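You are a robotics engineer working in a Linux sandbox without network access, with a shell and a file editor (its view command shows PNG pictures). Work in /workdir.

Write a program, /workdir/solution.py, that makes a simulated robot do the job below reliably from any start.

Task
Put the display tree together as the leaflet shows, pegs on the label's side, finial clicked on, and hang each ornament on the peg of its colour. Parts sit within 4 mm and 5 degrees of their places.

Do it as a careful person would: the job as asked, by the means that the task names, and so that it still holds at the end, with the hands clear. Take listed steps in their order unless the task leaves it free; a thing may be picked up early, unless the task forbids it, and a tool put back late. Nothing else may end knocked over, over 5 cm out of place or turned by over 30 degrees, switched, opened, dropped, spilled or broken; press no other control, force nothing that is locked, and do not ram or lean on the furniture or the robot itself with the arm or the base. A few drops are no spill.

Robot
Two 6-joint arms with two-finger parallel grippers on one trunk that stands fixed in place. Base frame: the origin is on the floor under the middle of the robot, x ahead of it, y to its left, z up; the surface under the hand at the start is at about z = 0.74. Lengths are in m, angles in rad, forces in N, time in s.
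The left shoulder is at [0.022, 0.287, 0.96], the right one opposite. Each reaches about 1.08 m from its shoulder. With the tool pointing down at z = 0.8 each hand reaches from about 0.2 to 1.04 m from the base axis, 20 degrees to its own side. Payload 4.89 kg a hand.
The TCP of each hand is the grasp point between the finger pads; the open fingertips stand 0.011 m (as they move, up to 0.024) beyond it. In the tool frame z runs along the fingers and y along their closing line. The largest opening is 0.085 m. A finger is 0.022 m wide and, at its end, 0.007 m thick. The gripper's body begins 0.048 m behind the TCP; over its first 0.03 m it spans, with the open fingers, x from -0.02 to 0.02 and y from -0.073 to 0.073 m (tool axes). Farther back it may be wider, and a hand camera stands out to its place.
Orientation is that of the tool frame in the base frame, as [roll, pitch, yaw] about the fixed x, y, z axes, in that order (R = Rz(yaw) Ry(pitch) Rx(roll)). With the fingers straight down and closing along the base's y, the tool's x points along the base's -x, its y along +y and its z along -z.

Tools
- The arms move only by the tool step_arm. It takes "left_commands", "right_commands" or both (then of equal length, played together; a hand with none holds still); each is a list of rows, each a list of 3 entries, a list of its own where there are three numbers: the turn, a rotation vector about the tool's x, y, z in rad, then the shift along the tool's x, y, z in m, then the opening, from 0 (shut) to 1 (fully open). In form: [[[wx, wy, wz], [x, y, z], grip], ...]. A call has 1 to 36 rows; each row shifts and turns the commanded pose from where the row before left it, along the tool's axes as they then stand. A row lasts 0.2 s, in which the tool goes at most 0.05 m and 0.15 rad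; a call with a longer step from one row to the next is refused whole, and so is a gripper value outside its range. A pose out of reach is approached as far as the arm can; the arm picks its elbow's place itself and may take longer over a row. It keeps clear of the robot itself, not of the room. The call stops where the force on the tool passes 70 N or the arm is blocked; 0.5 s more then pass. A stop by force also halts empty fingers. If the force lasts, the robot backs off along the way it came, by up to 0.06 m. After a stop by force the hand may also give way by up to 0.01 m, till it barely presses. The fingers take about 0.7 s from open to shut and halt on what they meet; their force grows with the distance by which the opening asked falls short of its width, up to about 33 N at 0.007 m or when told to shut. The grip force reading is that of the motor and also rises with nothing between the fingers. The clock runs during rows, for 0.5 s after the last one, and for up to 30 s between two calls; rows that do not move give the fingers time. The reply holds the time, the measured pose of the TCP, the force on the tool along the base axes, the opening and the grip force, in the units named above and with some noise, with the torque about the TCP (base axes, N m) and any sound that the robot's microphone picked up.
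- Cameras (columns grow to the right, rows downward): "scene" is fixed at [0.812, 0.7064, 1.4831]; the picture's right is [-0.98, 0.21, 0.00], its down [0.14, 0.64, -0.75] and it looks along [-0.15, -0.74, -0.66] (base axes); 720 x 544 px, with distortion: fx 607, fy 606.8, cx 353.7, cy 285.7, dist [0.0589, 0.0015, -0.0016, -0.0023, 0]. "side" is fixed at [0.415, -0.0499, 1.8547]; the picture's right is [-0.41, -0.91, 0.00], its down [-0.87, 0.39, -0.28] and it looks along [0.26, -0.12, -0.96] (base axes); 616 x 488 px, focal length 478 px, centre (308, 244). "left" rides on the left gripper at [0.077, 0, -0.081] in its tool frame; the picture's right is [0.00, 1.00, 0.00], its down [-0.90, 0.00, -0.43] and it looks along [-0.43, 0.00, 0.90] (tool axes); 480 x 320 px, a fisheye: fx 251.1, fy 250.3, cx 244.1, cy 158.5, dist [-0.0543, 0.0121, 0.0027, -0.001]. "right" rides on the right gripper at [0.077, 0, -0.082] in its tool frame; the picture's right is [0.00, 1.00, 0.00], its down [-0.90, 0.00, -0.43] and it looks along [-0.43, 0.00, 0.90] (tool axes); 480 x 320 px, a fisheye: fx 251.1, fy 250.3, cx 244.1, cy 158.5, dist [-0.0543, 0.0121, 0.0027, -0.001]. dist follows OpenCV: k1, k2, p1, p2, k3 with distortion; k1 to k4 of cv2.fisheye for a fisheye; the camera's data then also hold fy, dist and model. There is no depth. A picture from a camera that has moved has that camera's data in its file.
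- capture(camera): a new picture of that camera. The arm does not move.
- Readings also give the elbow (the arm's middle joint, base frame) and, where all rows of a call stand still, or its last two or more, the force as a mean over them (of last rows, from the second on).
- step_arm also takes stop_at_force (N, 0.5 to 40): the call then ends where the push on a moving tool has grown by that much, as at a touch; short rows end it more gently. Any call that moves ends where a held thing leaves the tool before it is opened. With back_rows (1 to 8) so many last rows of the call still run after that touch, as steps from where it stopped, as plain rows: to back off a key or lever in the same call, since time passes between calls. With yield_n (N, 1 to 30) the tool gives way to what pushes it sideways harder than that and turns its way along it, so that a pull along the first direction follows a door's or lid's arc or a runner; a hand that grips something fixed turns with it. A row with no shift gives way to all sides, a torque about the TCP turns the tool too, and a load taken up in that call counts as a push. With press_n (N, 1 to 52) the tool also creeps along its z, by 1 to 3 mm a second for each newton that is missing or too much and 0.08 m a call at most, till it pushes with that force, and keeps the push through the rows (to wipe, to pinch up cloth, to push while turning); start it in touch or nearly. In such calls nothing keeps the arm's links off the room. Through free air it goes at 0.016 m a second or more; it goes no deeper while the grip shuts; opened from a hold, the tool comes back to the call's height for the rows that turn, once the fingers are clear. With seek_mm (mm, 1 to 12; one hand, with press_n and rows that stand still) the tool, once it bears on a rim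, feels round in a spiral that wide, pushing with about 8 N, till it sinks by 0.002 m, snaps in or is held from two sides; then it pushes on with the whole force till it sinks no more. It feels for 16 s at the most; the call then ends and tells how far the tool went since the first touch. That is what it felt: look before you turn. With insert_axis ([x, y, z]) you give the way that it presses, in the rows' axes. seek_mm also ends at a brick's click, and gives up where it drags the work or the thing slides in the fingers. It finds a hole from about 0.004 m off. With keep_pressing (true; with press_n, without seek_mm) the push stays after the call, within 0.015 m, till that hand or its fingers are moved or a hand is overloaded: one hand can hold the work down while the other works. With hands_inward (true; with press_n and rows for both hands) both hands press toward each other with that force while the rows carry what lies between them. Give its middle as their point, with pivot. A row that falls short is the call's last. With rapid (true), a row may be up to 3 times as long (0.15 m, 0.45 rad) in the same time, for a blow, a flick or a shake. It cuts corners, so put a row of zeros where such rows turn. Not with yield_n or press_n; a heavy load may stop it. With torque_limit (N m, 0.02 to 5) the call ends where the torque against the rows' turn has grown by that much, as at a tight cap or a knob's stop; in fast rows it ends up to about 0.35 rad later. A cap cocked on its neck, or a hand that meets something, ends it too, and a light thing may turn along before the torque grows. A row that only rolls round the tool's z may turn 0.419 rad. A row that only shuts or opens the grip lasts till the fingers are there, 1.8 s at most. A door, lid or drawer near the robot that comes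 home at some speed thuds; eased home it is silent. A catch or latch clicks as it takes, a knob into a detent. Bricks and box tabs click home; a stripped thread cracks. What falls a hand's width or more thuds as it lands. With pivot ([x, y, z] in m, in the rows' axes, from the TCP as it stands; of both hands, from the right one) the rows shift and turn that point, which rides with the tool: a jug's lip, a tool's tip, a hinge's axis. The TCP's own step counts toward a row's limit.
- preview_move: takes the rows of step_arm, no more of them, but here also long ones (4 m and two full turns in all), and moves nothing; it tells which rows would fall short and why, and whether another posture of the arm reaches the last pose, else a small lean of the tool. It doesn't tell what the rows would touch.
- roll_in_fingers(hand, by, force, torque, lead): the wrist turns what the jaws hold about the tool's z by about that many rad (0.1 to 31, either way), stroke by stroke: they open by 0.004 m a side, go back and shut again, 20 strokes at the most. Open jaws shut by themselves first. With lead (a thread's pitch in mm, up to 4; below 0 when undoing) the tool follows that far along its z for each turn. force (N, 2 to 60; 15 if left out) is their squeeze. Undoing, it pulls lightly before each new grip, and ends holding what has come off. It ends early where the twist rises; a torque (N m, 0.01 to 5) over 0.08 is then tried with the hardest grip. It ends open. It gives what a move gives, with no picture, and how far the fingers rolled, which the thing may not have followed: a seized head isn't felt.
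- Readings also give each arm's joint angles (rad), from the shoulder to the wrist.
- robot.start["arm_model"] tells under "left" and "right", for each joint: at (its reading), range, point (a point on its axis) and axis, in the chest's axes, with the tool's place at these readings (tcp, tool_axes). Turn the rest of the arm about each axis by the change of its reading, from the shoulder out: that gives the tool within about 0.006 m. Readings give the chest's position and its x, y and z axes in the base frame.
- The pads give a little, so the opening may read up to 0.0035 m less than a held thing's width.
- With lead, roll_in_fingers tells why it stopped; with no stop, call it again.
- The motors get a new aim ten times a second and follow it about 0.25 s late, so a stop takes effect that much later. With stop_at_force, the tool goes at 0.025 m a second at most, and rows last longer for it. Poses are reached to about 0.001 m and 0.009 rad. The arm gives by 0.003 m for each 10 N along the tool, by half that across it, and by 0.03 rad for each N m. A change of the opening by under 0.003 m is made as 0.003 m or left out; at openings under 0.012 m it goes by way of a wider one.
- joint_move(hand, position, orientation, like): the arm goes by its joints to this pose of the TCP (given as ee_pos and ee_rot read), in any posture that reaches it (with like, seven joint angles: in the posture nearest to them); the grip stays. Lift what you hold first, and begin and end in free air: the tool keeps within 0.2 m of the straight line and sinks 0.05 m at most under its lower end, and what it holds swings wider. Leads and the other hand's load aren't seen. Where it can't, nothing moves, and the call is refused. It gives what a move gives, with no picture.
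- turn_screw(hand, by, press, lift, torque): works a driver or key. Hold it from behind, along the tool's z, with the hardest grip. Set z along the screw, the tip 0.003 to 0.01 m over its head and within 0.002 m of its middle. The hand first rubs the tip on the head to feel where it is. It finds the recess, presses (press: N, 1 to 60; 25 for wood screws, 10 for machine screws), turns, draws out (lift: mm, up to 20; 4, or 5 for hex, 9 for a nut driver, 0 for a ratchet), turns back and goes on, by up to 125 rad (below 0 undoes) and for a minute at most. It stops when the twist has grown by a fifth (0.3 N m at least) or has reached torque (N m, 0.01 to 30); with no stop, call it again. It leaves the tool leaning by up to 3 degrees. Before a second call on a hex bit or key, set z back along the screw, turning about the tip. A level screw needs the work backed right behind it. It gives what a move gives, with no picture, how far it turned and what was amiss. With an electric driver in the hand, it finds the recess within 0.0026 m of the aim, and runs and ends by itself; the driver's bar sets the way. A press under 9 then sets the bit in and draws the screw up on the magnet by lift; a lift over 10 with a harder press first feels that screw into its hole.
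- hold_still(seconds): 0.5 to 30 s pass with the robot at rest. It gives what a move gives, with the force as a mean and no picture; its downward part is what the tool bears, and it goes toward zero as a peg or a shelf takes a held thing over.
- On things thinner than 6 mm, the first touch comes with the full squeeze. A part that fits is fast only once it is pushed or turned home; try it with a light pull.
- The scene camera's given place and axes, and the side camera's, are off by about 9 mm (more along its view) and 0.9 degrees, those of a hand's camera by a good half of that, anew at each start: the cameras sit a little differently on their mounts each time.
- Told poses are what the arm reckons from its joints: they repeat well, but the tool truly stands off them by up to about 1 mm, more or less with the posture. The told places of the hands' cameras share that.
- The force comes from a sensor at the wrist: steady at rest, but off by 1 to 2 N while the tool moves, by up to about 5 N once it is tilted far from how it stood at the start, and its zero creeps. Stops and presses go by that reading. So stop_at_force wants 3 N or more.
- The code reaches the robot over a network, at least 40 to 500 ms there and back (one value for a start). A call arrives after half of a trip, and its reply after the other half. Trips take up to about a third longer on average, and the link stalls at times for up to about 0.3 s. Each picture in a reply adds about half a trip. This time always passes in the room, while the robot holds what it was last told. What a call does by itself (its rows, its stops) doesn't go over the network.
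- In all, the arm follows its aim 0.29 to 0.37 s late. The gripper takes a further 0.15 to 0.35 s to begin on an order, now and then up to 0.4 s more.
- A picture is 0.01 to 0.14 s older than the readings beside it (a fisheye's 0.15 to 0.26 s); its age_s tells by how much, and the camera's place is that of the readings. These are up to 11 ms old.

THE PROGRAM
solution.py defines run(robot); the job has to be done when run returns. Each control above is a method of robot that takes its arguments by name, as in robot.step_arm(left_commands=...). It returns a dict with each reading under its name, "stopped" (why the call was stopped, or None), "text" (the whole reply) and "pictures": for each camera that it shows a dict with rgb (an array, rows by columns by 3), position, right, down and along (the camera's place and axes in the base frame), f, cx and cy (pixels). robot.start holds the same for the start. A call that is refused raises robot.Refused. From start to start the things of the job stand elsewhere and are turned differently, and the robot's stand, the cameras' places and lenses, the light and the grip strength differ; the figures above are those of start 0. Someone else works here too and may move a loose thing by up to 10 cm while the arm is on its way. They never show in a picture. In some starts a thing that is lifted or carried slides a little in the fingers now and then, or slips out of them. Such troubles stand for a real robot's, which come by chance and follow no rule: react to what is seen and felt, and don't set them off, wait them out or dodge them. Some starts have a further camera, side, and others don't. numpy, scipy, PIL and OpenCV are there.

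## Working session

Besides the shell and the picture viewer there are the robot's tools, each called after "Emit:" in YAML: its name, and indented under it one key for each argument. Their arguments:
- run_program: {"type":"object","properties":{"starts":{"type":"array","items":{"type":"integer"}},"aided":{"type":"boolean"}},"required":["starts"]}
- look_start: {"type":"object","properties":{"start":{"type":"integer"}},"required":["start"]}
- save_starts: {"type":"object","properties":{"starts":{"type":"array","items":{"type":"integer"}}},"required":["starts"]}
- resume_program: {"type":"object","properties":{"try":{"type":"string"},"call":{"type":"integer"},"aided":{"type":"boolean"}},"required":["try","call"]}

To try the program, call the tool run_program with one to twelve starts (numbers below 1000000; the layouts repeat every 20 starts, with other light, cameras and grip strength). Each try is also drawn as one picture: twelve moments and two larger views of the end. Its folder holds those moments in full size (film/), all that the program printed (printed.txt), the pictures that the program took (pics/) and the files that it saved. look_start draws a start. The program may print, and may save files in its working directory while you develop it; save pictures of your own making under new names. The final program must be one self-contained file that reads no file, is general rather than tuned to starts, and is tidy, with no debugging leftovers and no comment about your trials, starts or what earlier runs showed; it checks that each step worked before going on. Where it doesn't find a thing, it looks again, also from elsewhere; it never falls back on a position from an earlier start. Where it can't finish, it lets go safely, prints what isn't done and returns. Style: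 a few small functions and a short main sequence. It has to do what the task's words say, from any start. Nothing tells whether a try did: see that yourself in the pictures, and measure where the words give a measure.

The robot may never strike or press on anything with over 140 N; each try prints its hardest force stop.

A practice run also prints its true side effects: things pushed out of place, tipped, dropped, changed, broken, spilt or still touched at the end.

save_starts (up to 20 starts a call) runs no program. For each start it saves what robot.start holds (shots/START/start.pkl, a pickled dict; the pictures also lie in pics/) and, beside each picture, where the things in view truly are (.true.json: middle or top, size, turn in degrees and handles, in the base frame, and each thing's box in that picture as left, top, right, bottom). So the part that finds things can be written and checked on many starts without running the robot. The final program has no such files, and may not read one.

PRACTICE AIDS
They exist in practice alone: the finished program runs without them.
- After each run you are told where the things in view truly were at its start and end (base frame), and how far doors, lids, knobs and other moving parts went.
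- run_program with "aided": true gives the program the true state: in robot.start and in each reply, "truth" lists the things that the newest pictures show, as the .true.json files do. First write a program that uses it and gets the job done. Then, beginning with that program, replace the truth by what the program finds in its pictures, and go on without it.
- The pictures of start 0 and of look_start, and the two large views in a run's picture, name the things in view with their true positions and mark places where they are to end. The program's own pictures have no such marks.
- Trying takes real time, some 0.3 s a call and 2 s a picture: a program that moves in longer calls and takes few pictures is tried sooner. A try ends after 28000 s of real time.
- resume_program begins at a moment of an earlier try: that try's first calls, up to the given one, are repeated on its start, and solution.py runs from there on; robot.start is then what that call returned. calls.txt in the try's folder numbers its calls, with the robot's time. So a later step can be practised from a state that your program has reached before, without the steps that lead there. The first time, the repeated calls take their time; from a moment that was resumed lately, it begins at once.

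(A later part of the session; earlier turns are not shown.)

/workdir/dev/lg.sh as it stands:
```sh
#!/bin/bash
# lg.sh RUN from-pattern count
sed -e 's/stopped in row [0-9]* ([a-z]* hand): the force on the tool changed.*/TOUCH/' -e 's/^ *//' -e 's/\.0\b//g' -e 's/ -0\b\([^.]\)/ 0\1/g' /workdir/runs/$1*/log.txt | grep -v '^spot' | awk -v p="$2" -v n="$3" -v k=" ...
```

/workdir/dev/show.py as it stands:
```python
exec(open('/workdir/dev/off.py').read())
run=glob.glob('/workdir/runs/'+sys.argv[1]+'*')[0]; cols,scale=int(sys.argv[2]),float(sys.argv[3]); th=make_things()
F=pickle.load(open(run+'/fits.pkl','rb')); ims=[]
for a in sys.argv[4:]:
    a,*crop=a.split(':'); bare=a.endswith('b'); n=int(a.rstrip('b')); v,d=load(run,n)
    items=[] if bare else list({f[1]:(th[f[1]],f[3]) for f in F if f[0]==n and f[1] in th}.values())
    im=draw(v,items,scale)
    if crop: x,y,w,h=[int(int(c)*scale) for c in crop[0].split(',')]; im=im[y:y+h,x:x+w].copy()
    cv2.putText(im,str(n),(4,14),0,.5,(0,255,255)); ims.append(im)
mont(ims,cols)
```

```bash
cd /workdir; dev/lg.sh 017_start22 "== move_foot" 64 | cut -c1-190
```

```text
== move_foot foot
463 l [771.6 -41.6 1049.8|-179.8 4.4 -179.9] off (-0.7 -0.2 0.3|0.1 0.6 -0.2) F [0.3, -0.1, 0.5] w 36 roll 25
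fit v35 foot [803.3 -42.3 769.8|10.4 0 0.1] moved (-0.3 -0.9 -0.2|0.1 0 0.4) q 0.76 TRUE [0.804, -0.042, 0.755] yaw 10 tilt 0 z [0.74, 0.77]
468 l [783.1 84.9 932.7|101 14.9 -179.4] off (0.4 -0.3 0.6|0.5 0.1 -0.6) F [1.1, 0, 0.2] w 36 roll -68
fit v36 foot [804.5 -42.4 768.8|-169.3 -0.1 -0.3] moved (-1.1 0.4 -1.1|-0.2 -0.2 0.3) q 0.63 TRUE [0.804, -0.042, 0.755] yaw 10 tilt 0 z [0.74, 0.77]
476 l [732.7 -57.2 865.5|-169.1 44.4 179.6] off (-0.1 -0.7 0.1|-0.3 0.5 -0.3) F [1.8, 0.5, -1.7] w 50 roll 36
fit v37 foot [806.3 -41.1 768.4|10.3 0 0] moved (2 1 -0.4|-0.3 -0.2 -0.4) q 0.70 TRUE [0.804, -0.042, 0.755] yaw 10 tilt 0 z [0.74, 0.77]
482 l [786.9 -46.2 808.1|-169.1 44.4 179.7] off (1.3 -0.2 -0.2|-0.3 0.5 -0.4) F [2.1, 1.2, -1] w 50 roll 33
484 l [786.8 -45.7 808.2|-169.2 44.4 179.5] off  F [2.3, 3.8, -0.5] w 20.1 roll 33
490 l [737.1 -35.6 811|-177.9 44.3 -179.2] off (-0.2 -3.2 0.7|0.2 0.2 -0.7) F [9.4, -4.3, -0.5] w 20.1 roll 25
491 l [737 -35.6 810.9|-177.9 44.4 -179.2] off (-1.3 0 -1.4|0 -0.1 0) F [9.4, -4.4, 1.1] w 20.1 roll 25
492 l [736.9 -35.6 810.7|-177.9 44.5 -179.1] off (-1 0 -1.4|0.1 -0.2 0) F [9.2, -3.9, 3.9] w 20.1 roll 25
493 l [737.1 -35.6 810.2|-177.9 44.6 -179.3] off (-0.8 0 -0.9|-0.1 -0.3 0) F [6.7, -2.4, 7.5] w 20.1 roll 25
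494 l [737.2 -35.6 809.7|-178 44.5 -179.3] off (-0.6 0 -0.4|0 -0.2 0.1) F [6.7, -2, 7.3] w 20.1 roll 25
497 l [738 -35.9 809.8|-178 44 -179.3] off  F [2.5, 1.3, -1.5] w 50 roll 25
499 l [679.8 -34.9 861.2|-178.4 44.3 -179.9] off (5.1 1.8 3.1|-0.3 0 0.4) F [2.7, 0.6, -1.7] w 50 roll 27
503 l [756.4 -36.1 1049.8|180 0 -179.9] off (-1.1 -0.1 0.2|0.1 0 0) F [-0.1, -0.5, 0] w 50 roll 24
fit v38 foot [758.3 -35.9 769.4|2.1 -0.1 0] moved (0.5 0.1 -0.6|0 -0.1 2.1) q 0.79 TRUE [0.758, -0.036, 0.755] yaw 2 tilt 0 z [0.74, 0.77]
509 l [757.4 93.2 932.6|92.1 14.7 -179.8] off (0.6 0.5 0.1|0.2 0.3 0.1) F [1.2, 0.5, -0.5] w 50 roll -77
fit v39 foot [758.2 -35.9 768.3|-177.8 0.1 -0.4] moved (0 0 -1.1|-0.4 0.1 0) q 0.68 TRUE [0.758, -0.036, 0.755] yaw 2 tilt 0 z [0.74, 0.77]
== mount_arm long arm
515 l [739 -32.5 1009.3|-179.9 19.7 179.9] off (-0.3 0 0.6|-0.1 0.3 -0.1) F [1.3, 0.4, -1] w 84.7 roll 26
521 l [763.3 -17.8 1009.5|90.3 19.9 -179.5] off (0.1 0.7 0.3|0.4 0.1 -0.3) F [0.7, 0.2, -0.1] w 84.7 roll -72
fit v41 mast [758.6 -36.1 851.1|175.8 -89.7 -173.8] moved (-0.2 0.4 -0.6|-0.1 -0.1 0.4) q 0.61 TRUE [0.758, -0.036, 0.86] yaw -178 tilt 0 z [0.748, 0.971]
526 l [630.8 221.2 1050.3|180 -0.1 -179.8] off (-1.3 -0.2 -0.3|0.2 0.1 0) F [0, -1.1, 0.1] w 84.7 roll 6
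fit v42 long arm [629 221 760.4|-88.2 0 0.1] moved (0.4 -0.6 -0.6|0.1 0 -1.2) q 0.81 TRUE [0.614, 0.221, 0.753] yaw -88 tilt 0 z [0.745, 0.761]
fit v42 finial [686.8 101.4 758.9|-0 0 -0] moved (0.3 -0.1 -0.1|-0 0 -0) q 0.94 TRUE [0.686, 0.103, 0.761] yaw -99 tilt 0 z [0.745, 0.776]
533 l [628.2 248.3 831.5|-88 -44.8 179.7] off (0.2 -0.1 -0.6|-0.2 -0.1 -0.2) F [1.6, 0.1, -0.7] w 45.9 roll 74
fit v43 long arm [629.1 220.9 760.5|-88.3 0 1.3] moved (0.1 0.2 0.1|1.3 -0.1 -0.1) q 0.92 TRUE [0.614, 0.221, 0.753] yaw -88 tilt 0 z [0.745, 0.761]
536 l [628.2 247.9 786.8|-89.1 -44.9 -178.7] off (0.6 -0.1 -0.6|-0.2 -0.1 -0.4) F [1.1, 0.1, -1.5] w 45.9 roll 73
fit v44 long arm [629.1 221 761.2|-88.2 0.1 0.9] moved (-0.1 0 0.7|-0.4 0.2 0.1) q 0.94 TRUE [0.614, 0.221, 0.753] yaw -88 tilt 0 z [0.745, 0.761]
538 l [628.4 247.7 772.8|-89.1 -44.9 -178.7] off (1 -0.3 -0.6|0 0.1 0) F [1.4, 1, -0.7] w 45.9 roll 73
541 l [628.4 247.7 772.8|-88.8 -44.8 -179.2] off  F [1.5, 0.5, -0.8] w 27.9 roll 74
542 l [627.9 247.3 812.4|-88.8 -44.6 -179.2] off (1 0.2 0|-0.3 -0.2 -0.2) F [0.8, 0.6, -1.9] w 27.9 roll 74
556 l [732.6 -37.1 1012.7|2.6 -45 179.4] off (0.7 0.4 0.5|0 -0.2 -0.1) F [2.4, 1.1, -2.5] w 27.9 roll -155
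fit v45 long arm [759.3 -36.4 1000.8|2.1 -0.2 0.9] moved (-0 0.1 -0.3|1 -0.1 -0.1) q 0.89 TRUE [0.76, -0.052, 0.993] yaw 2 tilt 1 z [0.984, 1.002]
557 l [733.3 -37.3 1003.1|3.8 -44.9 177.8] off (1.1 0.7 0.9|-0 -0.1 -0.1) F [2.6, 1.7, -2] w 27.9 roll -154
558 l [733.3 -37.3 1003.2|3.8 -44.9 177.8] off (1.1 0.7 0.9|-0 -0.1 -0.1) F [2.7, 1.3, -1.9] w 27.9 roll -154
559 l [731.7 -36.5 1002.8|3.8 -44.9 177.8] off (-0.3 -0.2 0.1|-0 -0.1 -0.1) F [3.3, 0.8, -2] w 27.9 roll -154
574 l [731.4 -38.5 881.2|3.7 -45 177.9] off (6.9 2.1 -7.6|-0 -0.1 -0.1) F [1.9, 1.2, 0.1] w 27.9 roll -154 TOUCH
576 l [731.8 -39.7 881.5|3.7 -45 177.9] off  F [2, 0.9, -1.6] w 44.9 roll -154
578 l [689.4 -39.9 923.5|3.7 -45 177.9] off (0.2 0.9 0.4|-0 0 0) F [2.3, 1.4, -2] w 44.5 roll -152
fit v46 long arm [758.3 -36.5 868.4|2.2 0 0.7] moved (-0.2 -0.4 1.3|0.8 0.2 0.1) q 0.72 TRUE [0.759, -0.052, 0.861] yaw 2 tilt 0 z [0.853, 0.869]
== hang green
586 l [420.3 338.2 1081.6|179.9 -0.2 179.9] off (-0.3 -1.8 -1.6|-0.1 0.2 0.1) F [0.4, -0.9, 0.2] w 44.5 roll -8
589 r [646.8 -235.4 1049.5|-180 -0.1 -179.9] off (0.3 -0.1 0.5|0.1 0.1 0) F [-0.5, -0.6, 0.5] w 85.3 roll 5
fit v47 green [647.4 -234.7 751.7|-1.7 0 0] moved (0.3 0.6 -0.3|0 0 -1.7) q 0.87 TRUE [0.657, -0.235, 0.749] yaw -92 tilt 0 z [0.745, 0.754]
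fit v47 yellow [550.6 -275.2 752.7|2.9 0 0] moved (0.4 -2.7 0.7|-0 0 2.9) q 0.88 TRUE [0.56, -0.274, 0.749] yaw -86 tilt 0 z [0.745, 0.754]
fit v47 orange [750 -269.1 752|-122 0 -0] moved (-0.7 -0.1 0|-0 0 -2) q 0.71 TRUE [0.745, -0.277, 0.748] yaw 141 tilt 7 z [0.739, 0.757]
fit v47 red [551.5 -354.7 752.7|-0.4 0 -0] moved (1 -0.4 0.7|-0 0 -0.4) q 0.96 TRUE [0.56, -0.355, 0.749] yaw -90 tilt 0 z [0.745, 0.754]
fit v47 blue [550.3 -196 752.4|1.8 0 0] moved (0.5 -0.3 0.4|0 0 1.8) q 0.65 TRUE [0.56, -0.195, 0.749] yaw -91 tilt 0 z [0.745, 0.754]
593 r [656.6 -235.5 825.4|178.2 -12 180] off (0 -0.5 0.4|-0.1 0 0.1) F [0.3, -1.7, 0.6] w 66 roll 6
fit v48 green [646.9 -234.4 753|-1.7 -1.8 -1.9] moved (-0.5 0.3 1.4|-1.9 -1.9 0) q 0.97 TRUE [0.657, -0.235, 0.749] yaw -92 tilt 0 z [0.745, 0.754]
596 r [655.4 -234.6 782.4|177.8 -10.3 -178] off (0.4 -0.4 0.1|-0 0.2 0.1) F [0, -0.8, 0.2] w 66 roll 7
fit v49 green [647 -234.7 752.3|-1.8 -2.6 -1.1] moved (0.1 -0.2 -0.8|0.8 -0.7 -0.1) q 0.92 TRUE [0.657, -0.235, 0.749] yaw -92 tilt 0 z [0.745, 0.754]
598 r [655.2 -234.9 766.1|177.9 -9.5 -178.9] off (0.4 -0.2 0.8|-0 0.1 0) F [0, -0.8, 0.5] w 66 roll 7
601 r [655.7 -234.3 768.3|178.1 -9.4 -179.2] off  F [0.3, -0.3, 4.3] w 47.9 roll 7
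602 r [655.5 -234.9 806.7|178 -9.5 -178.9] off (0.2 -0.2 0.1|-0 0.1 -0.1) F [0.4, -1.4, 0.1] w 47.9 roll 7
610 r [889.8 -119.9 843.9|-87.5 68.5 179.9] off (0.6 0.6 -0.8|-0 0.3 0.1) F [0.3, -1.7, -0.4] w 47.9 roll -108
fit v50 green [889.1 -107.4 830.8|88.7 -81.1 3.8] moved (-1.4 0.5 1.1|0.3 -0.7 -0.5) q 0.78 TRUE [0.889, -0.101, 0.841] yaw 3 tilt 78 z [0.807, 0.875]
fit v50 long arm [755 -37.9 868.6|1.5 0.1 0.8] moved (-3.4 -1.2 0.2|0.1 0.1 -0.7) q 0.61 TRUE [0.759, -0.052, 0.861] yaw 2 tilt 0 z [0.853, 0.869]
611 r [885.4 -110.5 843.5|-87.3 68.2 -178.9] off (1.1 0.5 0.4|-0.1 0 0.1) F [0.1, -2, -0.5] w 47.9 roll -103
612 r [885.2 -110.4 845.6|-87.4 68.2 -178.9] off (-0.9 0.7 -0.3|-0 0 0.1) F [1, -1, 0] w 47.9 roll -103
613 r [886.5 -110.8 844.3|-87.4 68.2 -179] off (0.5 -0.6 -0.2|-0 0 0.1) F [0.9, -1.6, 0] w 47.9 roll -103
```

```bash
cd /workdir; grep -B4 "!! the .* does not hang" runs/017_start2*/log.txt | grep -v "^--" | cut -d/ -f3- | sed 's/log.txt-//' | cut -c1-200 | grep fit
```

```text
      fit v30 long arm [713.5 -31.7 867.8|4.8 -0.3 0.7] moved (0.5 0.9 -0.7|0.2 -0.5 -0.3) q 0.25 TRUE [0.716, -0.046, 0.862] yaw 5.0 tilt 4 z [0.844, 0.879]
      fit v30 green [845.8 -54.4 825.4|-10.0 -86.6 104.1] moved (0.6 -0.7 0.6|-0.8 -0.1 -3.6) q 0.23 TRUE [0.844, -0.049, 0.826] yaw 10.0 tilt 89 z [0.792, 0.861]
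      fit v64 long arm [711.0 -27.9 867.8|6.3 -0.9 0.8] moved (-1.5 -0.1 0.3|-0.0 -0.1 0.1) q 0.23 TRUE [0.715, -0.046, 0.861] yaw 6.0 tilt 3 z [0.845, 0.878]
      fit v64 yellow [756.9 -51.6 822.3|52.4 -86.5 43.9] moved (-2.6 0.7 -4.5|0.1 3.4 -3.3) q 0.75 TRUE [0.757, -0.048, 0.832] yaw 4.0 tilt 91 z [0.797, 0.867]
      fit v110 long arm [709.4 -31.1 866.8|4.2 -0.4 1.1] moved (0.3 -0.6 -0.1|-0.0 -0.2 -1.2) q 0.19 TRUE [0.717, -0.046, 0.862] yaw 5.0 tilt 5 z [0.84, 0.883]
      fit v110 red [583.2 -68.9 822.1|-64.2 -88.8 158.1] moved (-0.2 -0.1 -4.4|-0.2 0.0 -0.8) q 0.10 TRUE [0.581, -0.018, 0.744] yaw 0.0 tilt 0 z [0.74, 0.749]
      fit v52 long arm [757.5 -38.1 868.3|2.0 1.5 0.9] moved (0.4 0.4 -0.2|-0.0 0.9 -0.3) q 0.33 TRUE [0.762, -0.051, 0.862] yaw 2.0 tilt 4 z [0.843, 0.88]
      fit v52 green [886.9 -65.2 820.3|81.5 -84.0 10.7] moved (-1.1 -0.5 -1.5|0.1 6.7 0.4) q 0.29 TRUE [0.889, -0.058, 0.825] yaw 0.0 tilt 91 z [0.79, 0.86]
      fit v86 long arm [762.2 -39.8 868.7|1.3 1.8 0.5] moved (0.2 -0.1 0.5|-0.2 0.6 0.4) q 0.32 TRUE [0.762, -0.051, 0.862] yaw 3.0 tilt 4 z [0.842, 0.881]
      fit v86 yellow [803.7 -68.6 821.4|11.9 -87.6 79.7] moved (-2.6 0.7 -3.5|0.3 0.9 -0.5) q 0.91 TRUE [0.804, -0.065, 0.831] yaw 3.0 tilt 90 z [0.796, 0.866]
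      fit v139 short arm [758.4 -39.0 958.3|1.8 -0.1 1.3] moved (0.1 -0.5 -0.0|0.0 -0.5 0.3) q 0.38 TRUE [0.759, -0.052, 0.951] yaw 2.0 tilt 3 z [0.937, 0.965]
      fit v139 pink [845.6 -68.6 912.5|-104.9 -84.1 -160.1] moved (-2.1 -0.1 -0.5|3.3 -4.3 1.7) q 0.34 TRUE [0.845, -0.059, 0.92] yaw -26.0 tilt 91 z [0.886, 0.954]
```

```bash
cd /workdir; dev/lg.sh 017_start21 "== hang green" 36 | cut -c1-190; grep -n "^==\|^!!\|stopped" runs/017_start21/log.txt | grep -v "force on the tool changed" | cut -c1-260
```

```text
== hang green
237 l [422.2 340.4 1082.3|179.9 -0.3 -179.9] off (-2.2 0.4 -2.3|0.1 0.3 0.1) F [0.3, -0.5, -0.1] w 44.5 roll -9
238 l [420.2 339.7 1080.2|179.9 -0.3 -179.9] off (-0.2 -0.3 -0.2|0.1 0.3 0.1) F [1.1, -0.4, 0.3] w 44.5 roll -9
241 r [634.9 -219.5 1049.8|179.9 -0.2 -180] off (0 -0.1 0.2|0 0.2 0.1) F [-0.4, -0.3, -0.6] w 85.3 roll 7
fit v25 green [635 -219.4 752.4|-133.5 0 0] moved (-0.1 0 0.4|0 0 -3.5) q 0.85 TRUE [0.63, -0.227, 0.749] yaw 136 tilt 0 z [0.745, 0.754]
fit v25 yellow [528.6 -307.2 752.7|10.1 0 0] moved (-0.1 0.5 0.7|-0 0 0.1) q 0.79 TRUE [0.539, -0.307, 0.749] yaw -82 tilt 0 z [0.745, 0.754]
fit v25 orange [743.8 -205.6 752.5|82.5 0 0] moved (-0 -0.5 0.5|-0 0 2.5) q 0.72 TRUE [0.749, -0.198, 0.744] yaw -5 tilt 0 z [0.74, 0.749]
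fit v25 red [534.9 -385.8 752.6|-0.3 0 -0.1] moved (-0.4 0.4 0.6|-0.1 0 -0.3) q 0.78 TRUE [0.546, -0.387, 0.749] yaw -86 tilt 0 z [0.745, 0.754]
fit v25 blue [522.6 -225.8 752.2|1.4 0 0] moved (-0.5 -0.1 0.2|0 0 1.4) q 0.49 TRUE [0.533, -0.228, 0.749] yaw -87 tilt 0 z [0.745, 0.754]
249 r [628.8 -226.6 826.6|46.5 -11.9 179.9] off (-0.2 0.5 -0.1|-0.1 -0.1 -0.1) F [-0.6, -0.4, -0.1] w 66.3 roll 137
fit v26 green [637 -220.5 752.4|-134.1 -3 0.1] moved (-0.6 2.3 0|0.1 -3 -0.5) q 0.94 TRUE [0.63, -0.227, 0.749] yaw 136 tilt 0 z [0.745, 0.754]
253 r [631.6 -227.5 781.9|46 -9.2 179.8] off (-0.2 1 0.1|-0.1 0.1 0) F [0.6, -0.5, 0.4] w 66.3 roll 138
fit v27 green [636.4 -220.7 752.2|-134 -2.7 0.2] moved (0.6 -0.2 -0.3|0.1 0.3 0) q 0.78 TRUE [0.63, -0.227, 0.749] yaw 136 tilt 0 z [0.745, 0.754]
255 r [630.4 -227.6 766.4|46 -9.2 179.9] off (-0.5 0.5 0.3|0.1 -0.1 0) F [-0.3, -0.2, 0.3] w 66.3 roll 138
258 r [630.9 -227.6 767.7|46 -9.2 180] off  F [0, 0.1, 2.5] w 47.9 roll 138
259 r [630.6 -227.5 806.8|46 -9.1 180] off (-0.2 0.6 -0.1|0.2 -0.2 0) F [-0.8, -0.3, -0.5] w 47.9 roll 138
271 r [847.5 -108.2 842.5|-86.1 68.6 179.6] off (1.5 -0.3 -0.5|0.4 0 0.1) F [-2.9, -0.2, 0.9] w 47.9 roll -110
fit v28 green [846.4 -93.6 830|93 -82.3 1.1] moved (-0.4 0.8 -1.4|-0.3 -1.8 0) q 0.57 TRUE [0.846, -0.09, 0.839] yaw 4 tilt 78 z [0.805, 0.873]
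fit v28 long arm [714.3 -33.6 868.2|5.1 0.1 0.6] moved (1.7 -2.6 -0.1|0 -0.1 0.4) q 0.61 TRUE [0.713, -0.046, 0.861] yaw 5 tilt 0 z [0.853, 0.869]
272 r [850.5 -100 843.3|-84.6 66.7 -179.9] off (0.9 -0.7 -0.1|0.1 0.1 -0.1) F [-2.3, -0.6, 0.1] w 47.9 roll -109
274 r [849.5 -100.4 844.4|-84.6 66.7 -179.9] off (0 0.3 -0.8|0.1 0.1 -0.1) F [-2.7, -0.2, -0.1] w 47.9 roll -109
275 r [849.1 -99.4 843.1|-84.5 66.7 -179.9] off (0.8 0.6 0.7|-0 0.1 -0.2) F [-2.7, -0.7, 0.4] w 47.9 roll -109
276 r [850.3 -99.2 844.3|-84.6 66.7 -179.9] off (-0.3 -0.6 0.3|0.1 0.1 -0.1) F [-2.9, 0.1, 0.4] w 47.9 roll -109
279 r [848 -75.1 842.7|-84.5 66.7 -179.9] off (-0.4 -0.5 -0.5|-0 0.1 -0.2) F [-2.8, 0.1, 0.6] w 47.9 roll -105
fit v29 green [847 -61.6 828.9|93.9 -82.3 1.4] moved (-1 -0.2 0.6|0.2 -1.9 -0.2) q 0.68 TRUE [0.846, -0.057, 0.839] yaw 5 tilt 76 z [0.805, 0.872]
fit v29 long arm [713.1 -32.7 868.5|5.2 0.2 0.6] moved (-1.1 1 0.3|-0 0.1 0) q 0.60 TRUE [0.713, -0.046, 0.861] yaw 5 tilt 0 z [0.853, 0.869]
281 r [846.3 -73.2 841.1|-85.2 64.9 179.5] off (-0.4 -0.4 -0.5|-0.1 -0.1 0.2) F [-2.6, 0.1, 0.9] w 47.9 roll -103
284 r [846.3 -73.2 841.1|-85.2 64.9 179.5] off  F [-2.7, 0.1, 1.1] w 64.3 roll -103
285 r [849.6 -113.8 860.3|-85.2 65 179.5] off (-0.4 0 -0.5|-0.1 -0.1 0.2) F [-2.6, 0, 0.8] w 64.3 roll -110
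fit v30 long arm [713.5 -31.7 867.8|4.8 -0.3 0.7] moved (0.5 0.9 -0.7|0.2 -0.5 -0.3) q 0.25 TRUE [0.716, -0.046, 0.862] yaw 5 tilt 4 z [0.844, 0.879]
fit v30 green [845.8 -54.4 825.4|-10 -86.6 104.1] moved (0.6 -0.7 0.6|-0.8 -0.1 -3.6) q 0.23 TRUE [0.844, -0.049, 0.826] yaw 10 tilt 89 z [0.792, 0.861]
!! the green ornament does not hang
287 r [849.7 -113.8 860.3|-85.2 64.9 179.5] off  F [-2.8, 0.2, 0.7] w 64.3 roll -110
288 r [852.8 -141 902.9|-85.2 64.8 179.6] off (-0.2 -0.7 -0.6|-0 0 0.2) F [-2.3, 0.2, 0.5] w 64.3 roll -113
296 r [811.4 -54.3 1050.6|179.8 4.9 179.9] off (-0.6 0.1 -0.5|-0.1 0.1 0.2) F [0, -0.9, -0.5] w 64.3 roll 17
300 r [740.2 -319.8 1051|-179.9 -0.1 180] off (-0.2 0.2 -1|-0 0.1 -0.1) F [0.2, -0.4, 0.5] w 64.3 roll -3
1:== survey
29:== survey
62:== clear_finial finial
63:== stand_mast mast
94:== move_foot foot
116:== mount_arm long arm
141:== hang green
177:!! the green ornament does not hang
216:== hang yellow
246:!! the yellow ornament does not hang
270:  477 r [762.8 -45.4 950.4|-99.7 23.5 176.9] off (-47.8 -3.7 -115.8|-2.8 -1.5 0.8) F [-0.2, -1.3, 4.9] w 72.1 roll -68 stops so far: 1, the hardest at 80 N stopped in row 23 (right hand): the force on the tool passed its limit at 80 N (the readings are fro
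271:!! the right hand did not get through
302:== hang orange
312:!! the orange is no longer there
330:!! the long arm is no longer there
353:!! the long arm is no longer there
376:!! the long arm is no longer there
399:!! the long arm is no longer there
406:== hang red
434:!! the red ornament does not hang
449:  794 r [568.3 -26.6 799.7|-2.8 -23.0 -180.0] off (-2.3 -0.3 6.5|-0.9 -0.0 -0.4) F [-0.1, -1.0, 0.0] w 30.9 roll -149 stops so far: 1, the hardest at 80 N stopped in row 3 (right hand): the held thing left the tool; the commanded pose is now the measured o
450:!! the right hand did not get through
464:!! something is in the way of the red
478:!! something is in the way of the red
492:!! something is in the way of the red
495:== mount_arm short arm
562:!! the mast does not stand as it should
567:!! the mast does not stand as it should
594:!! the short arm does not sit on the mast
600:!! the mast does not stand as it should
```

View /workdir/runs/017_start21/film.png

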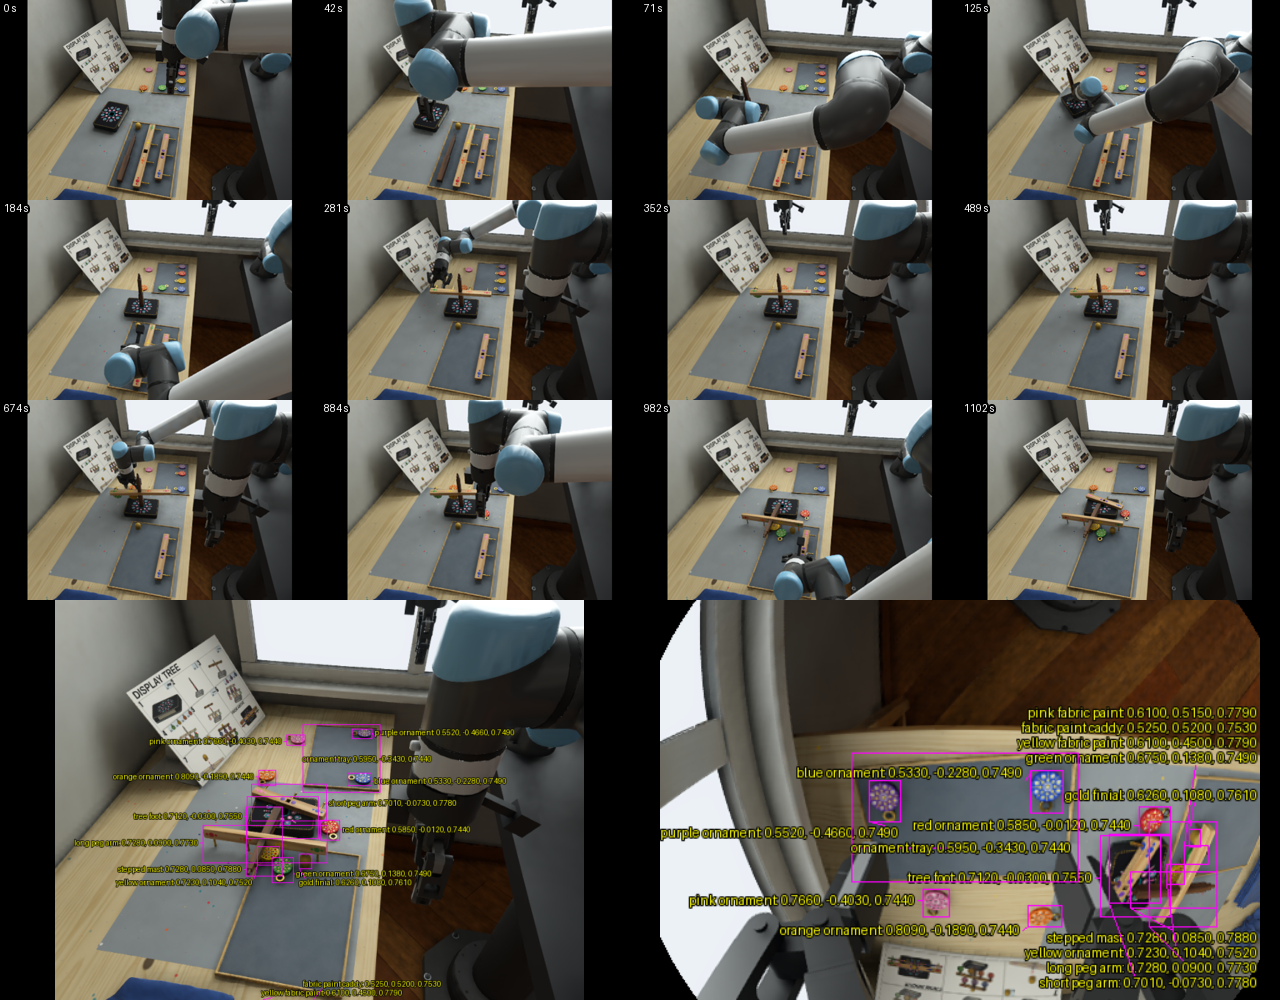

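```bash
cd /workdir; for r in 012_start1 017_start22; do echo $r; grep "fit.* \(long\|short\) arm\|^==" runs/$r/log.txt | sed 's/moved ([^)]*)//; s/^ *//' | cut -c1-150 | awk '/^==/{print; next} /TRUE/{print}' | tail -n 45; done
```

```text
012_start1
fit v7 long arm [754.6 -42.1 869.6|-4.8 0.1 0.1]  q 0.71 TRUE [0.753, -0.058, 0.861] yaw -5.0 tilt 0 z [0.853, 0.869]
fit v8 long arm [754.6 -41.2 869.6|-4.9 0.1 -1.3]  q 0.77 TRUE [0.753, -0.058, 0.861] yaw -5.0 tilt 0 z [0.853, 0.869]
fit v15 long arm [755.3 -42.0 869.7|-4.6 0.8 -0.1]  q 0.63 TRUE [0.754, -0.058, 0.861] yaw -4.0 tilt 1 z [0.85, 0.872]
fit v16 long arm [755.6 -42.1 869.7|-4.6 0.9 -0.1]  q 0.60 TRUE [0.754, -0.058, 0.861] yaw -4.0 tilt 1 z [0.85, 0.872]
fit v23 long arm [755.7 -42.5 869.7|-3.7 0.8 -0.3]  q 0.64 TRUE [0.754, -0.058, 0.861] yaw -4.0 tilt 1 z [0.851, 0.871]
fit v24 long arm [755.5 -42.7 869.6|-3.8 0.8 -0.5]  q 0.64 TRUE [0.754, -0.058, 0.861] yaw -4.0 tilt 1 z [0.851, 0.871]
017_start22
== clear_finial finial
== stand_mast mast
== move_foot foot
== mount_arm long arm
fit v42 long arm [629.0 221.0 760.4|-88.2 0.0 0.1]  q 0.81 TRUE [0.614, 0.221, 0.753] yaw -88.0 tilt 0 z [0.745, 0.761]
fit v43 long arm [629.1 220.9 760.5|-88.3 -0.0 1.3]  q 0.92 TRUE [0.614, 0.221, 0.753] yaw -88.0 tilt 0 z [0.745, 0.761]
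fit v44 long arm [629.1 221.0 761.2|-88.2 0.1 0.9]  q 0.94 TRUE [0.614, 0.221, 0.753] yaw -88.0 tilt 0 z [0.745, 0.761]
fit v45 long arm [759.3 -36.4 1000.8|2.1 -0.2 0.9]  q 0.89 TRUE [0.76, -0.052, 0.993] yaw 2.0 tilt 1 z [0.984, 1.002]
fit v46 long arm [758.3 -36.5 868.4|2.2 -0.0 0.7]  q 0.72 TRUE [0.759, -0.052, 0.861] yaw 2.0 tilt 0 z [0.853, 0.869]
== hang green
fit v50 long arm [755.0 -37.9 868.6|1.5 0.1 0.8]  q 0.61 TRUE [0.759, -0.052, 0.861] yaw 2.0 tilt 0 z [0.853, 0.869]
fit v51 long arm [757.1 -38.5 868.5|2.3 0.5 0.9]  q 0.60 TRUE [0.757, -0.048, 0.862] yaw 6.0 tilt 2 z [0.853, 0.871]
fit v52 long arm [757.5 -38.1 868.3|2.0 1.5 0.9]  q 0.33 TRUE [0.762, -0.051, 0.862] yaw 2.0 tilt 4 z [0.843, 0.88]
== hang yellow
fit v84 long arm [762.0 -38.7 868.3|0.6 1.4 0.7]  q 0.36 TRUE [0.762, -0.051, 0.862] yaw 2.0 tilt 4 z [0.843, 0.88]
fit v85 long arm [762.0 -39.6 868.2|0.9 1.2 0.7]  q 0.37 TRUE [0.762, -0.051, 0.862] yaw 3.0 tilt 4 z [0.844, 0.879]
fit v86 long arm [762.2 -39.8 868.7|1.3 1.8 0.5]  q 0.32 TRUE [0.762, -0.051, 0.862] yaw 3.0 tilt 4 z [0.842, 0.881]
== hang orange
fit v118 long arm [760.4 -36.1 868.3|1.2 1.7 0.7]  q 0.47 TRUE [0.762, -0.051, 0.862] yaw 3.0 tilt 4 z [0.842, 0.881]
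fit v119 long arm [759.9 -39.7 868.2|1.0 1.5 0.7]  q 0.43 TRUE [0.762, -0.051, 0.862] yaw 3.0 tilt 4 z [0.842, 0.881]
fit v120 long arm [760.9 -40.5 867.9|0.4 1.2 0.8]  q 0.42 TRUE [0.759, -0.052, 0.861] yaw 3.0 tilt 3 z [0.846, 0.877]
== hang red
fit v124 long arm [761.3 -42.5 867.3|-0.2 1.6 1.0]  q 0.43 TRUE [0.759, -0.052, 0.861] yaw 3.0 tilt 3 z [0.846, 0.877]
fit v125 long arm [759.4 -42.1 867.3|0.1 1.5 1.1]  q 0.55 TRUE [0.759, -0.052, 0.861] yaw 3.0 tilt 3 z [0.846, 0.877]
fit v126 long arm [759.1 -40.9 866.8|-0.1 1.3 1.2]  q 0.44 TRUE [0.758, -0.052, 0.861] yaw 2.0 tilt 0 z [0.853, 0.869]
== mount_arm short arm
fit v129 short arm [555.0 219.1 760.4|-88.2 0.0 0.0]  q 0.79 TRUE [0.54, 0.219, 0.753] yaw -88.0 tilt 0 z [0.745, 0.761]
fit v130 short arm [555.4 218.8 760.9|-88.2 0.2 0.6]  q 0.93 TRUE [0.54, 0.219, 0.753] yaw -88.0 tilt 0 z [0.745, 0.761]
fit v131 short arm [555.2 218.6 760.7|-88.2 0.0 0.6]  q 0.96 TRUE [0.54, 0.219, 0.753] yaw -88.0 tilt 0 z [0.745, 0.761]
fit v132 short arm [757.4 -37.4 1002.2|2.2 0.4 2.2]  q 0.81 TRUE [0.758, -0.053, 0.994] yaw 2.0 tilt 0 z [0.985, 1.002]
fit v133 short arm [758.6 -36.9 958.7|2.3 0.0 1.0]  q 0.87 TRUE [0.759, -0.052, 0.951] yaw 2.0 tilt 0 z [0.943, 0.959]
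== hang pink
fit v137 short arm [758.1 -39.4 958.0|1.8 0.1 1.3]  q 0.69 TRUE [0.759, -0.052, 0.951] yaw 2.0 tilt 0 z [0.943, 0.959]
fit v138 short arm [758.3 -38.5 958.4|1.4 0.4 1.3]  q 0.70 TRUE [0.759, -0.052, 0.951] yaw 2.0 tilt 0 z [0.943, 0.959]
fit v139 short arm [758.4 -39.0 958.3|1.8 -0.1 1.3]  q 0.38 TRUE [0.759, -0.052, 0.951] yaw 2.0 tilt 3 z [0.937, 0.965]
== hang purple
fit v171 short arm [756.3 -38.6 957.7|2.2 -0.0 1.5]  q 0.42 TRUE [0.759, -0.052, 0.951] yaw 2.0 tilt 3 z [0.937, 0.965]
fit v172 short arm [757.0 -40.7 958.0|1.4 0.5 1.5]  q 0.62 TRUE [0.757, -0.052, 0.951] yaw -1.0 tilt 2 z [0.94, 0.962]
fit v173 short arm [757.9 -41.0 957.3|1.2 0.6 1.6]  q 0.52 TRUE [0.758, -0.052, 0.951] yaw 0.0 tilt 2 z [0.939, 0.963]
== hang blue
fit v177 short arm [756.8 -44.9 957.7|1.1 0.9 1.4]  q 0.49 TRUE [0.758, -0.052, 0.951] yaw 0.0 tilt 2 z [0.939, 0.963]
fit v178 short arm [756.5 -44.1 957.4|0.7 0.7 1.5]  q 0.55 TRUE [0.758, -0.052, 0.951] yaw 0.0 tilt 3 z [0.939, 0.963]
fit v179 short arm [756.8 -44.1 957.3|0.5 0.1 1.6]  q 0.59 TRUE [0.758, -0.053, 0.951] yaw 0.0 tilt 2 z [0.941, 0.96]
== click_finial finial
fit v183 short arm [758.2 -38.6 958.7|-0.4 0.1 1.5]  q 0.83 TRUE [0.758, -0.053, 0.951] yaw 0.0 tilt 2 z [0.941, 0.96]
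```

```bash
cd /workdir; dev/lg.sh 017_start21 "== mount_arm short" 70 | cut -c1-175 | sed -n '2,5p;15,30p;52,70p'; sed -n '262,270p' runs/017_start21/log.txt | cut -c1-170
```

```text
869 r [418.5 -338.7 1080.7|179.8 0.5 -179.7] off (1.5 1.3 -0.7|0.3 -0.5 0.2) F [0.3, 0.1, -0.4] w 66 roll -8 stops so far: 1, the hardest at 80 N
874 l [679.6 -27.2 1020.7|179.9 19.8 179.9] off (0.7 -0.3 1|-0.1 0.2 0.1) F [0.8, 0.7, 0.4] w 84.7 roll 27 stops so far: 1, the hardest at 80 N
879 l [717.1 -0.5 1020.8|90.2 20.2 -179.5] off (-0.6 -0.4 1.3|0.4 -0.2 -0.2) F [0.8, -0.9, 1] w 84.7 roll -72 stops so far: 1, the hardest at 80 N
fit v124 mast [712.5 -30.6 850.7|-173.9 -89.3 178.4] moved (-0 1.2 -0.4|0 -0.9 0.1) q 0.26 TRUE [0.715, -0.03, 0.86] yaw -175 tilt 2 z [0.748, 0.972]
901 l [556.2 249.7 810.8|-91.5 -45.3 -178.3] off (1.1 1.3 1.1|-0.3 0.2 0.1) F [1.5, -0.4, -0.4] w 28.6 roll 67 stops so far: 1, the hardest at 80 N
914 l [684.7 -34.9 1010|4.7 -45.7 179.7] off (-1.1 1.2 -0.3|0.2 -0.2 -0.3) F [0.7, 1.8, -1.7] w 27.9 roll -151 stops so far: 1, the hardest at 80 N
fit v128 short arm [711.1 -33 996.8|4.5 2.4 1.2] moved (0.7 -1.2 -3.2|1.3 3 -0.3) q 0.88 TRUE [0.711, -0.048, 0.989] yaw 5 tilt 3 z [0.976, 1.002]
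916 l [684.1 -33.9 1002.4|6.1 -48.4 177.6] off (-0.1 1.5 -0.1|-0.2 -0.5 -0.1) F [1.1, 1.5, -1.4] w 27.9 roll -151 stops so far: 1, the hardest at 80 N
917 l [684.1 -33.8 1002.5|6.2 -48.4 177.6] off (0.2 1.4 -0.3|-0.1 -0.5 -0.1) F [0.9, 1.7, -1.4] w 27.9 roll -151 stops so far: 1, the hardest at 80 N
918 l [683.9 -32.4 1001.1|6.2 -48.4 177.6] off (-0.9 -0.1 0.5|-0.1 -0.5 -0.1) F [1, 1.4, -1.6] w 27.9 roll -151 stops so far: 1, the hardest at 80 N
919 l [684.3 -32.4 1002.7|6.1 -48.4 177.6] off (0.5 0 -0.2|-0.2 -0.5 -0.1) F [1, 1.6, -1.5] w 27.9 roll -151 stops so far: 1, the hardest at 80 N
920 l [684.1 -32.6 998.5|6.3 -49 177.5] off (28.7 1.1 -25.1|-0.1 0.1 -0.2) F [1, 1.6, -1.4] w 27.9 roll -151 stops so far: 1, the hardest at 80 N TOUCH
922 l [682.9 -32 1002.4|5.8 -48.4 178.2] off (-0.4 0.4 -0.1|0.2 -0.5 0.1) F [1.3, 1.4, -2.1] w 27.9 roll -151 stops so far: 1, the hardest at 80 N
923 l [682.9 -31.9 998.3|6 -48.6 177.9] off (28.4 1.2 -25.2|0 -0.3 0) F [0.8, 1.7, -1.6] w 27.9 roll -151 stops so far: 1, the hardest at 80 N TOUCH
924 l [684.4 -33.7 1002.1|6 -48.6 177.9] off (0.1 -0.4 0.2|0 -0.3 0) F [1, 2.2, -2] w 27.9 roll -151 stops so far: 1, the hardest at 80 N
926 l [684.6 -33.5 997.5|6.2 -49.2 177.8] off (28.3 0.3 -24.1|0.1 0.4 -0.1) F [0.5, 2, -1.3] w 27.9 roll -151 stops so far: 1, the hardest at 80 N TOUCH
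927 l [685.2 -31.2 1001.4|5.2 -48.6 178.5] off (-0.3 0.4 0|0 -0.3 0.5) F [0.5, 1.3, -2] w 27.9 roll -152 stops so far: 1, the hardest at 80 N
929 l [685.1 -31.7 997.2|5.6 -48.7 178] off (27.5 1.8 -24.5|-0.1 -0.2 0.2) F [1.1, 1.8, 0.6] w 27.9 roll -152 stops so far: 1, the hardest at 80 N TOUCH
930 l [682.2 -32.3 1001.2|5.6 -48.6 178] off (0.4 -0.5 0.3|-0.1 -0.3 0.2) F [1.3, 2.1, -1.6] w 27.9 roll -152 stops so far: 1, the hardest at 80 N
931 l [680.9 -32.3 1001|5.6 -48.6 178] off (-0.6 -0.6 -0.5|-0.1 -0.3 0.2) F [1.2, 2, -1.9] w 27.9 roll -152 stops so far: 1, the hardest at 80 N
962 l [686.2 -35.2 974.2|6.7 -48.8 177.5] off (10.8 -0.3 -8.7|0.2 0 -0.5) F [0.8, 1.9, -2.8] w 27.9 roll -151 stops so far: 1, the hardest at 80 N TOUCH
963 l [685.1 -29.5 977.4|5.5 -48.7 178.3] off (-0.8 0.8 0.3|0.1 -0.2 0.3) F [0.8, 1.3, -3.8] w 27.9 roll -152 stops so far: 1, the hardest at 80 N
964 l [685.1 -28.4 979|5.6 -48.7 178.3] off (0.5 -0.2 -0.7|0.1 -0.2 0.2) F [0.7, 1.7, -3.5] w 27.9 roll -152 stops so far: 1, the hardest at 80 N
966 l [685.4 -28.6 977.7|5.6 -48.7 178.3] off (-0.3 0 0.4|0.1 -0.2 0.2) F [1.1, 1.6, -3.6] w 27.9 roll -152 stops so far: 1, the hardest at 80 N
967 l [685.6 -28.6 975.1|5.7 -49 178.1] off (11.3 0.4 -9.5|0 0.1 0.2) F [0.9, 1.8, -2.5] w 27.9 roll -152 stops so far: 1, the hardest at 80 N TOUCH
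982 l [557.3 250.2 786.2|-89.8 -48.6 179.5] off (-0.2 0.6 1.5|-0.2 0.3 -0.2) F [1.7, -0.9, 0.2] w 27.9 roll 65 stops so far: 1, the hardest at 80 N
984 l [557.6 250.1 773|-89.8 -48.6 179.5] off (5.7 0.3 -3.6|-0.2 0.3 -0.2) F [1.8, -0.7, 0.8] w 27.9 roll 65 stops so far: 1, the hardest at 80 N TOUCH
986 l [557.6 250.1 773|-89.8 -48.6 179.6] off  F [1.8, -0.9, 1.3] w 44.5 roll 65 stops so far: 1, the hardest at 80 N
988 l [557.6 295.4 813|-89.8 -48.6 179.6] off (0 0.3 -0.4|0.1 0 0) F [1.4, -1, 0.5] w 44.5 roll 58 stops so far: 1, the hardest at 80 N
990 l [557.7 295.3 812.9|-89.8 -48.6 179.6] off  F [1.5, -1, 0.2] w 44.5 roll 58 stops so far: 1, the hardest at 80 N
992 l [557.9 317.8 862.6|-89.9 -48.5 179.6] off (-0.1 0.2 -0.2|0 -0.1 0.1) F [1.4, -0.9, 0.4] w 44.5 roll 56 stops so far: 1, the hardest at 80 N
998 l [679.2 -27.3 1021.1|179.9 20 179.8] off (1 -0.4 0.4|-0.2 0 0.1) F [1.3, 0.8, 0.1] w 85.3 roll 27 stops so far: 1, the hardest at 80 N
1004 l [717 -0.2 1021.5|89.9 19.7 179.8] off (-0.5 -0.5 0.6|-0.2 0.3 0.1) F [1.4, -0.7, 0.7] w 85.3 roll -72 stops so far: 1, the hardest at 80 N
fit v130 mast [711.6 -31.2 850.9|-117.6 -89.3 122.2] moved (0.2 0.7 0.5|0.1 -0.5 -0.5) q 0.23 TRUE [0.728, 0.085, 0.788] yaw -2 tilt 86 z [0.77, 0.806]
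!! the mast does not stand as it should
1006 l [717 -0.2 1021.5|89.9 19.6 179.8] off  F [0.8, -1, 0.7] w 85.3 roll -72 stops so far: 1, the hardest at 80 N
1011 l [679.3 -27.1 1021.3|-180 19.9 179.7] off (0.8 -0.2 0.3|-0.3 0.1 0) F [1.3, 0.8, -0.1] w 85.3 roll 27 stops so far: 1, the hardest at 80 N
1016 l [716.8 -0.5 1021.3|89.9 19.8 179.8] off (-0.7 -0.7 0.8|-0.2 0.2 0.1) F [1.2, -0.6, 0.6] w 85.3 roll -72 stops so far: 1, the hardest at 80 N
fit v132 mast [711.8 -30.5 850.7|-95.7 -89.1 100.1] moved (0 1.4 0.2|-0.1 -0.3 -0.8) q 0.21 TRUE [0.728, 0.085, 0.788] yaw -2 tilt 86 z [0.77, 0.806]
  468 r [600.8 -39.3 1109.8|179.7 0.0 -179.9] off (-0.8 0.7 0.2|0.1 0.0 0.3) F [-0.1, -0.8, -0.3] w 64.3 roll 24
  471 r [757.0 -51.1 1049.7|179.7 0.0 -179.9] off (-0.1 0.5 0.3|0.1 0.0 0.3) F [-0.4, -1.0, -0.7] w 64.3 roll 18
      spot v72 yellow [761.9 -34.1 752.0|40.0 0.0 0.0] s 0.33
      fit v72 yellow [760.9 -33.3 751.9|41.2 0.0 0.0] moved (-0.3 1.3 -0.1|0.0 0.0 1.2) q 0.35 TRUE [0.757, -0.048, 0.832] yaw 4.0 tilt 91 z [0.797, 0.867]
      spot v72 finial [698.9 96.5 759.0|0.0 0.0 0.0] s 0.71
      fit v72 finial [698.4 97.1 758.8|0.0 -0.0 0.0] moved (-0.5 0.5 -0.2|0.0 -0.0 0.0) q 0.89 TRUE [0.7, 0.095, 0.761] yaw 90.0 tilt 0 z [0.745, 0.776]
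      spot v72 orange [746.3 -203.1 752.0|80.0 0.0 0.0] s 0.50
      fit v72 orange [746.0 -203.5 752.1|82.1 0.0 -0.0] moved (-0.4 0.3 0.1|-0.0 0.0 2.1) q 0.84 TRUE [0.749, -0.198, 0.744] yaw -5.0 tilt 0 z [0.74, 0.749]
  477 r [762.8 -45.4 950.4|-99.7 23.5 176.9] off (-47.8 -3.7 -115.8|-2.8 -1.5 0.8) F [-0.2, -1.3, 4.9] w 72.1 roll -68 stops so far: 1, the hardest at 80 N stopped in row
```

```bash
cd /workdir; python3 dev/show.py 017_start22 2 1.5 50 51 52 84 137 139
```

```text
(no output)
```

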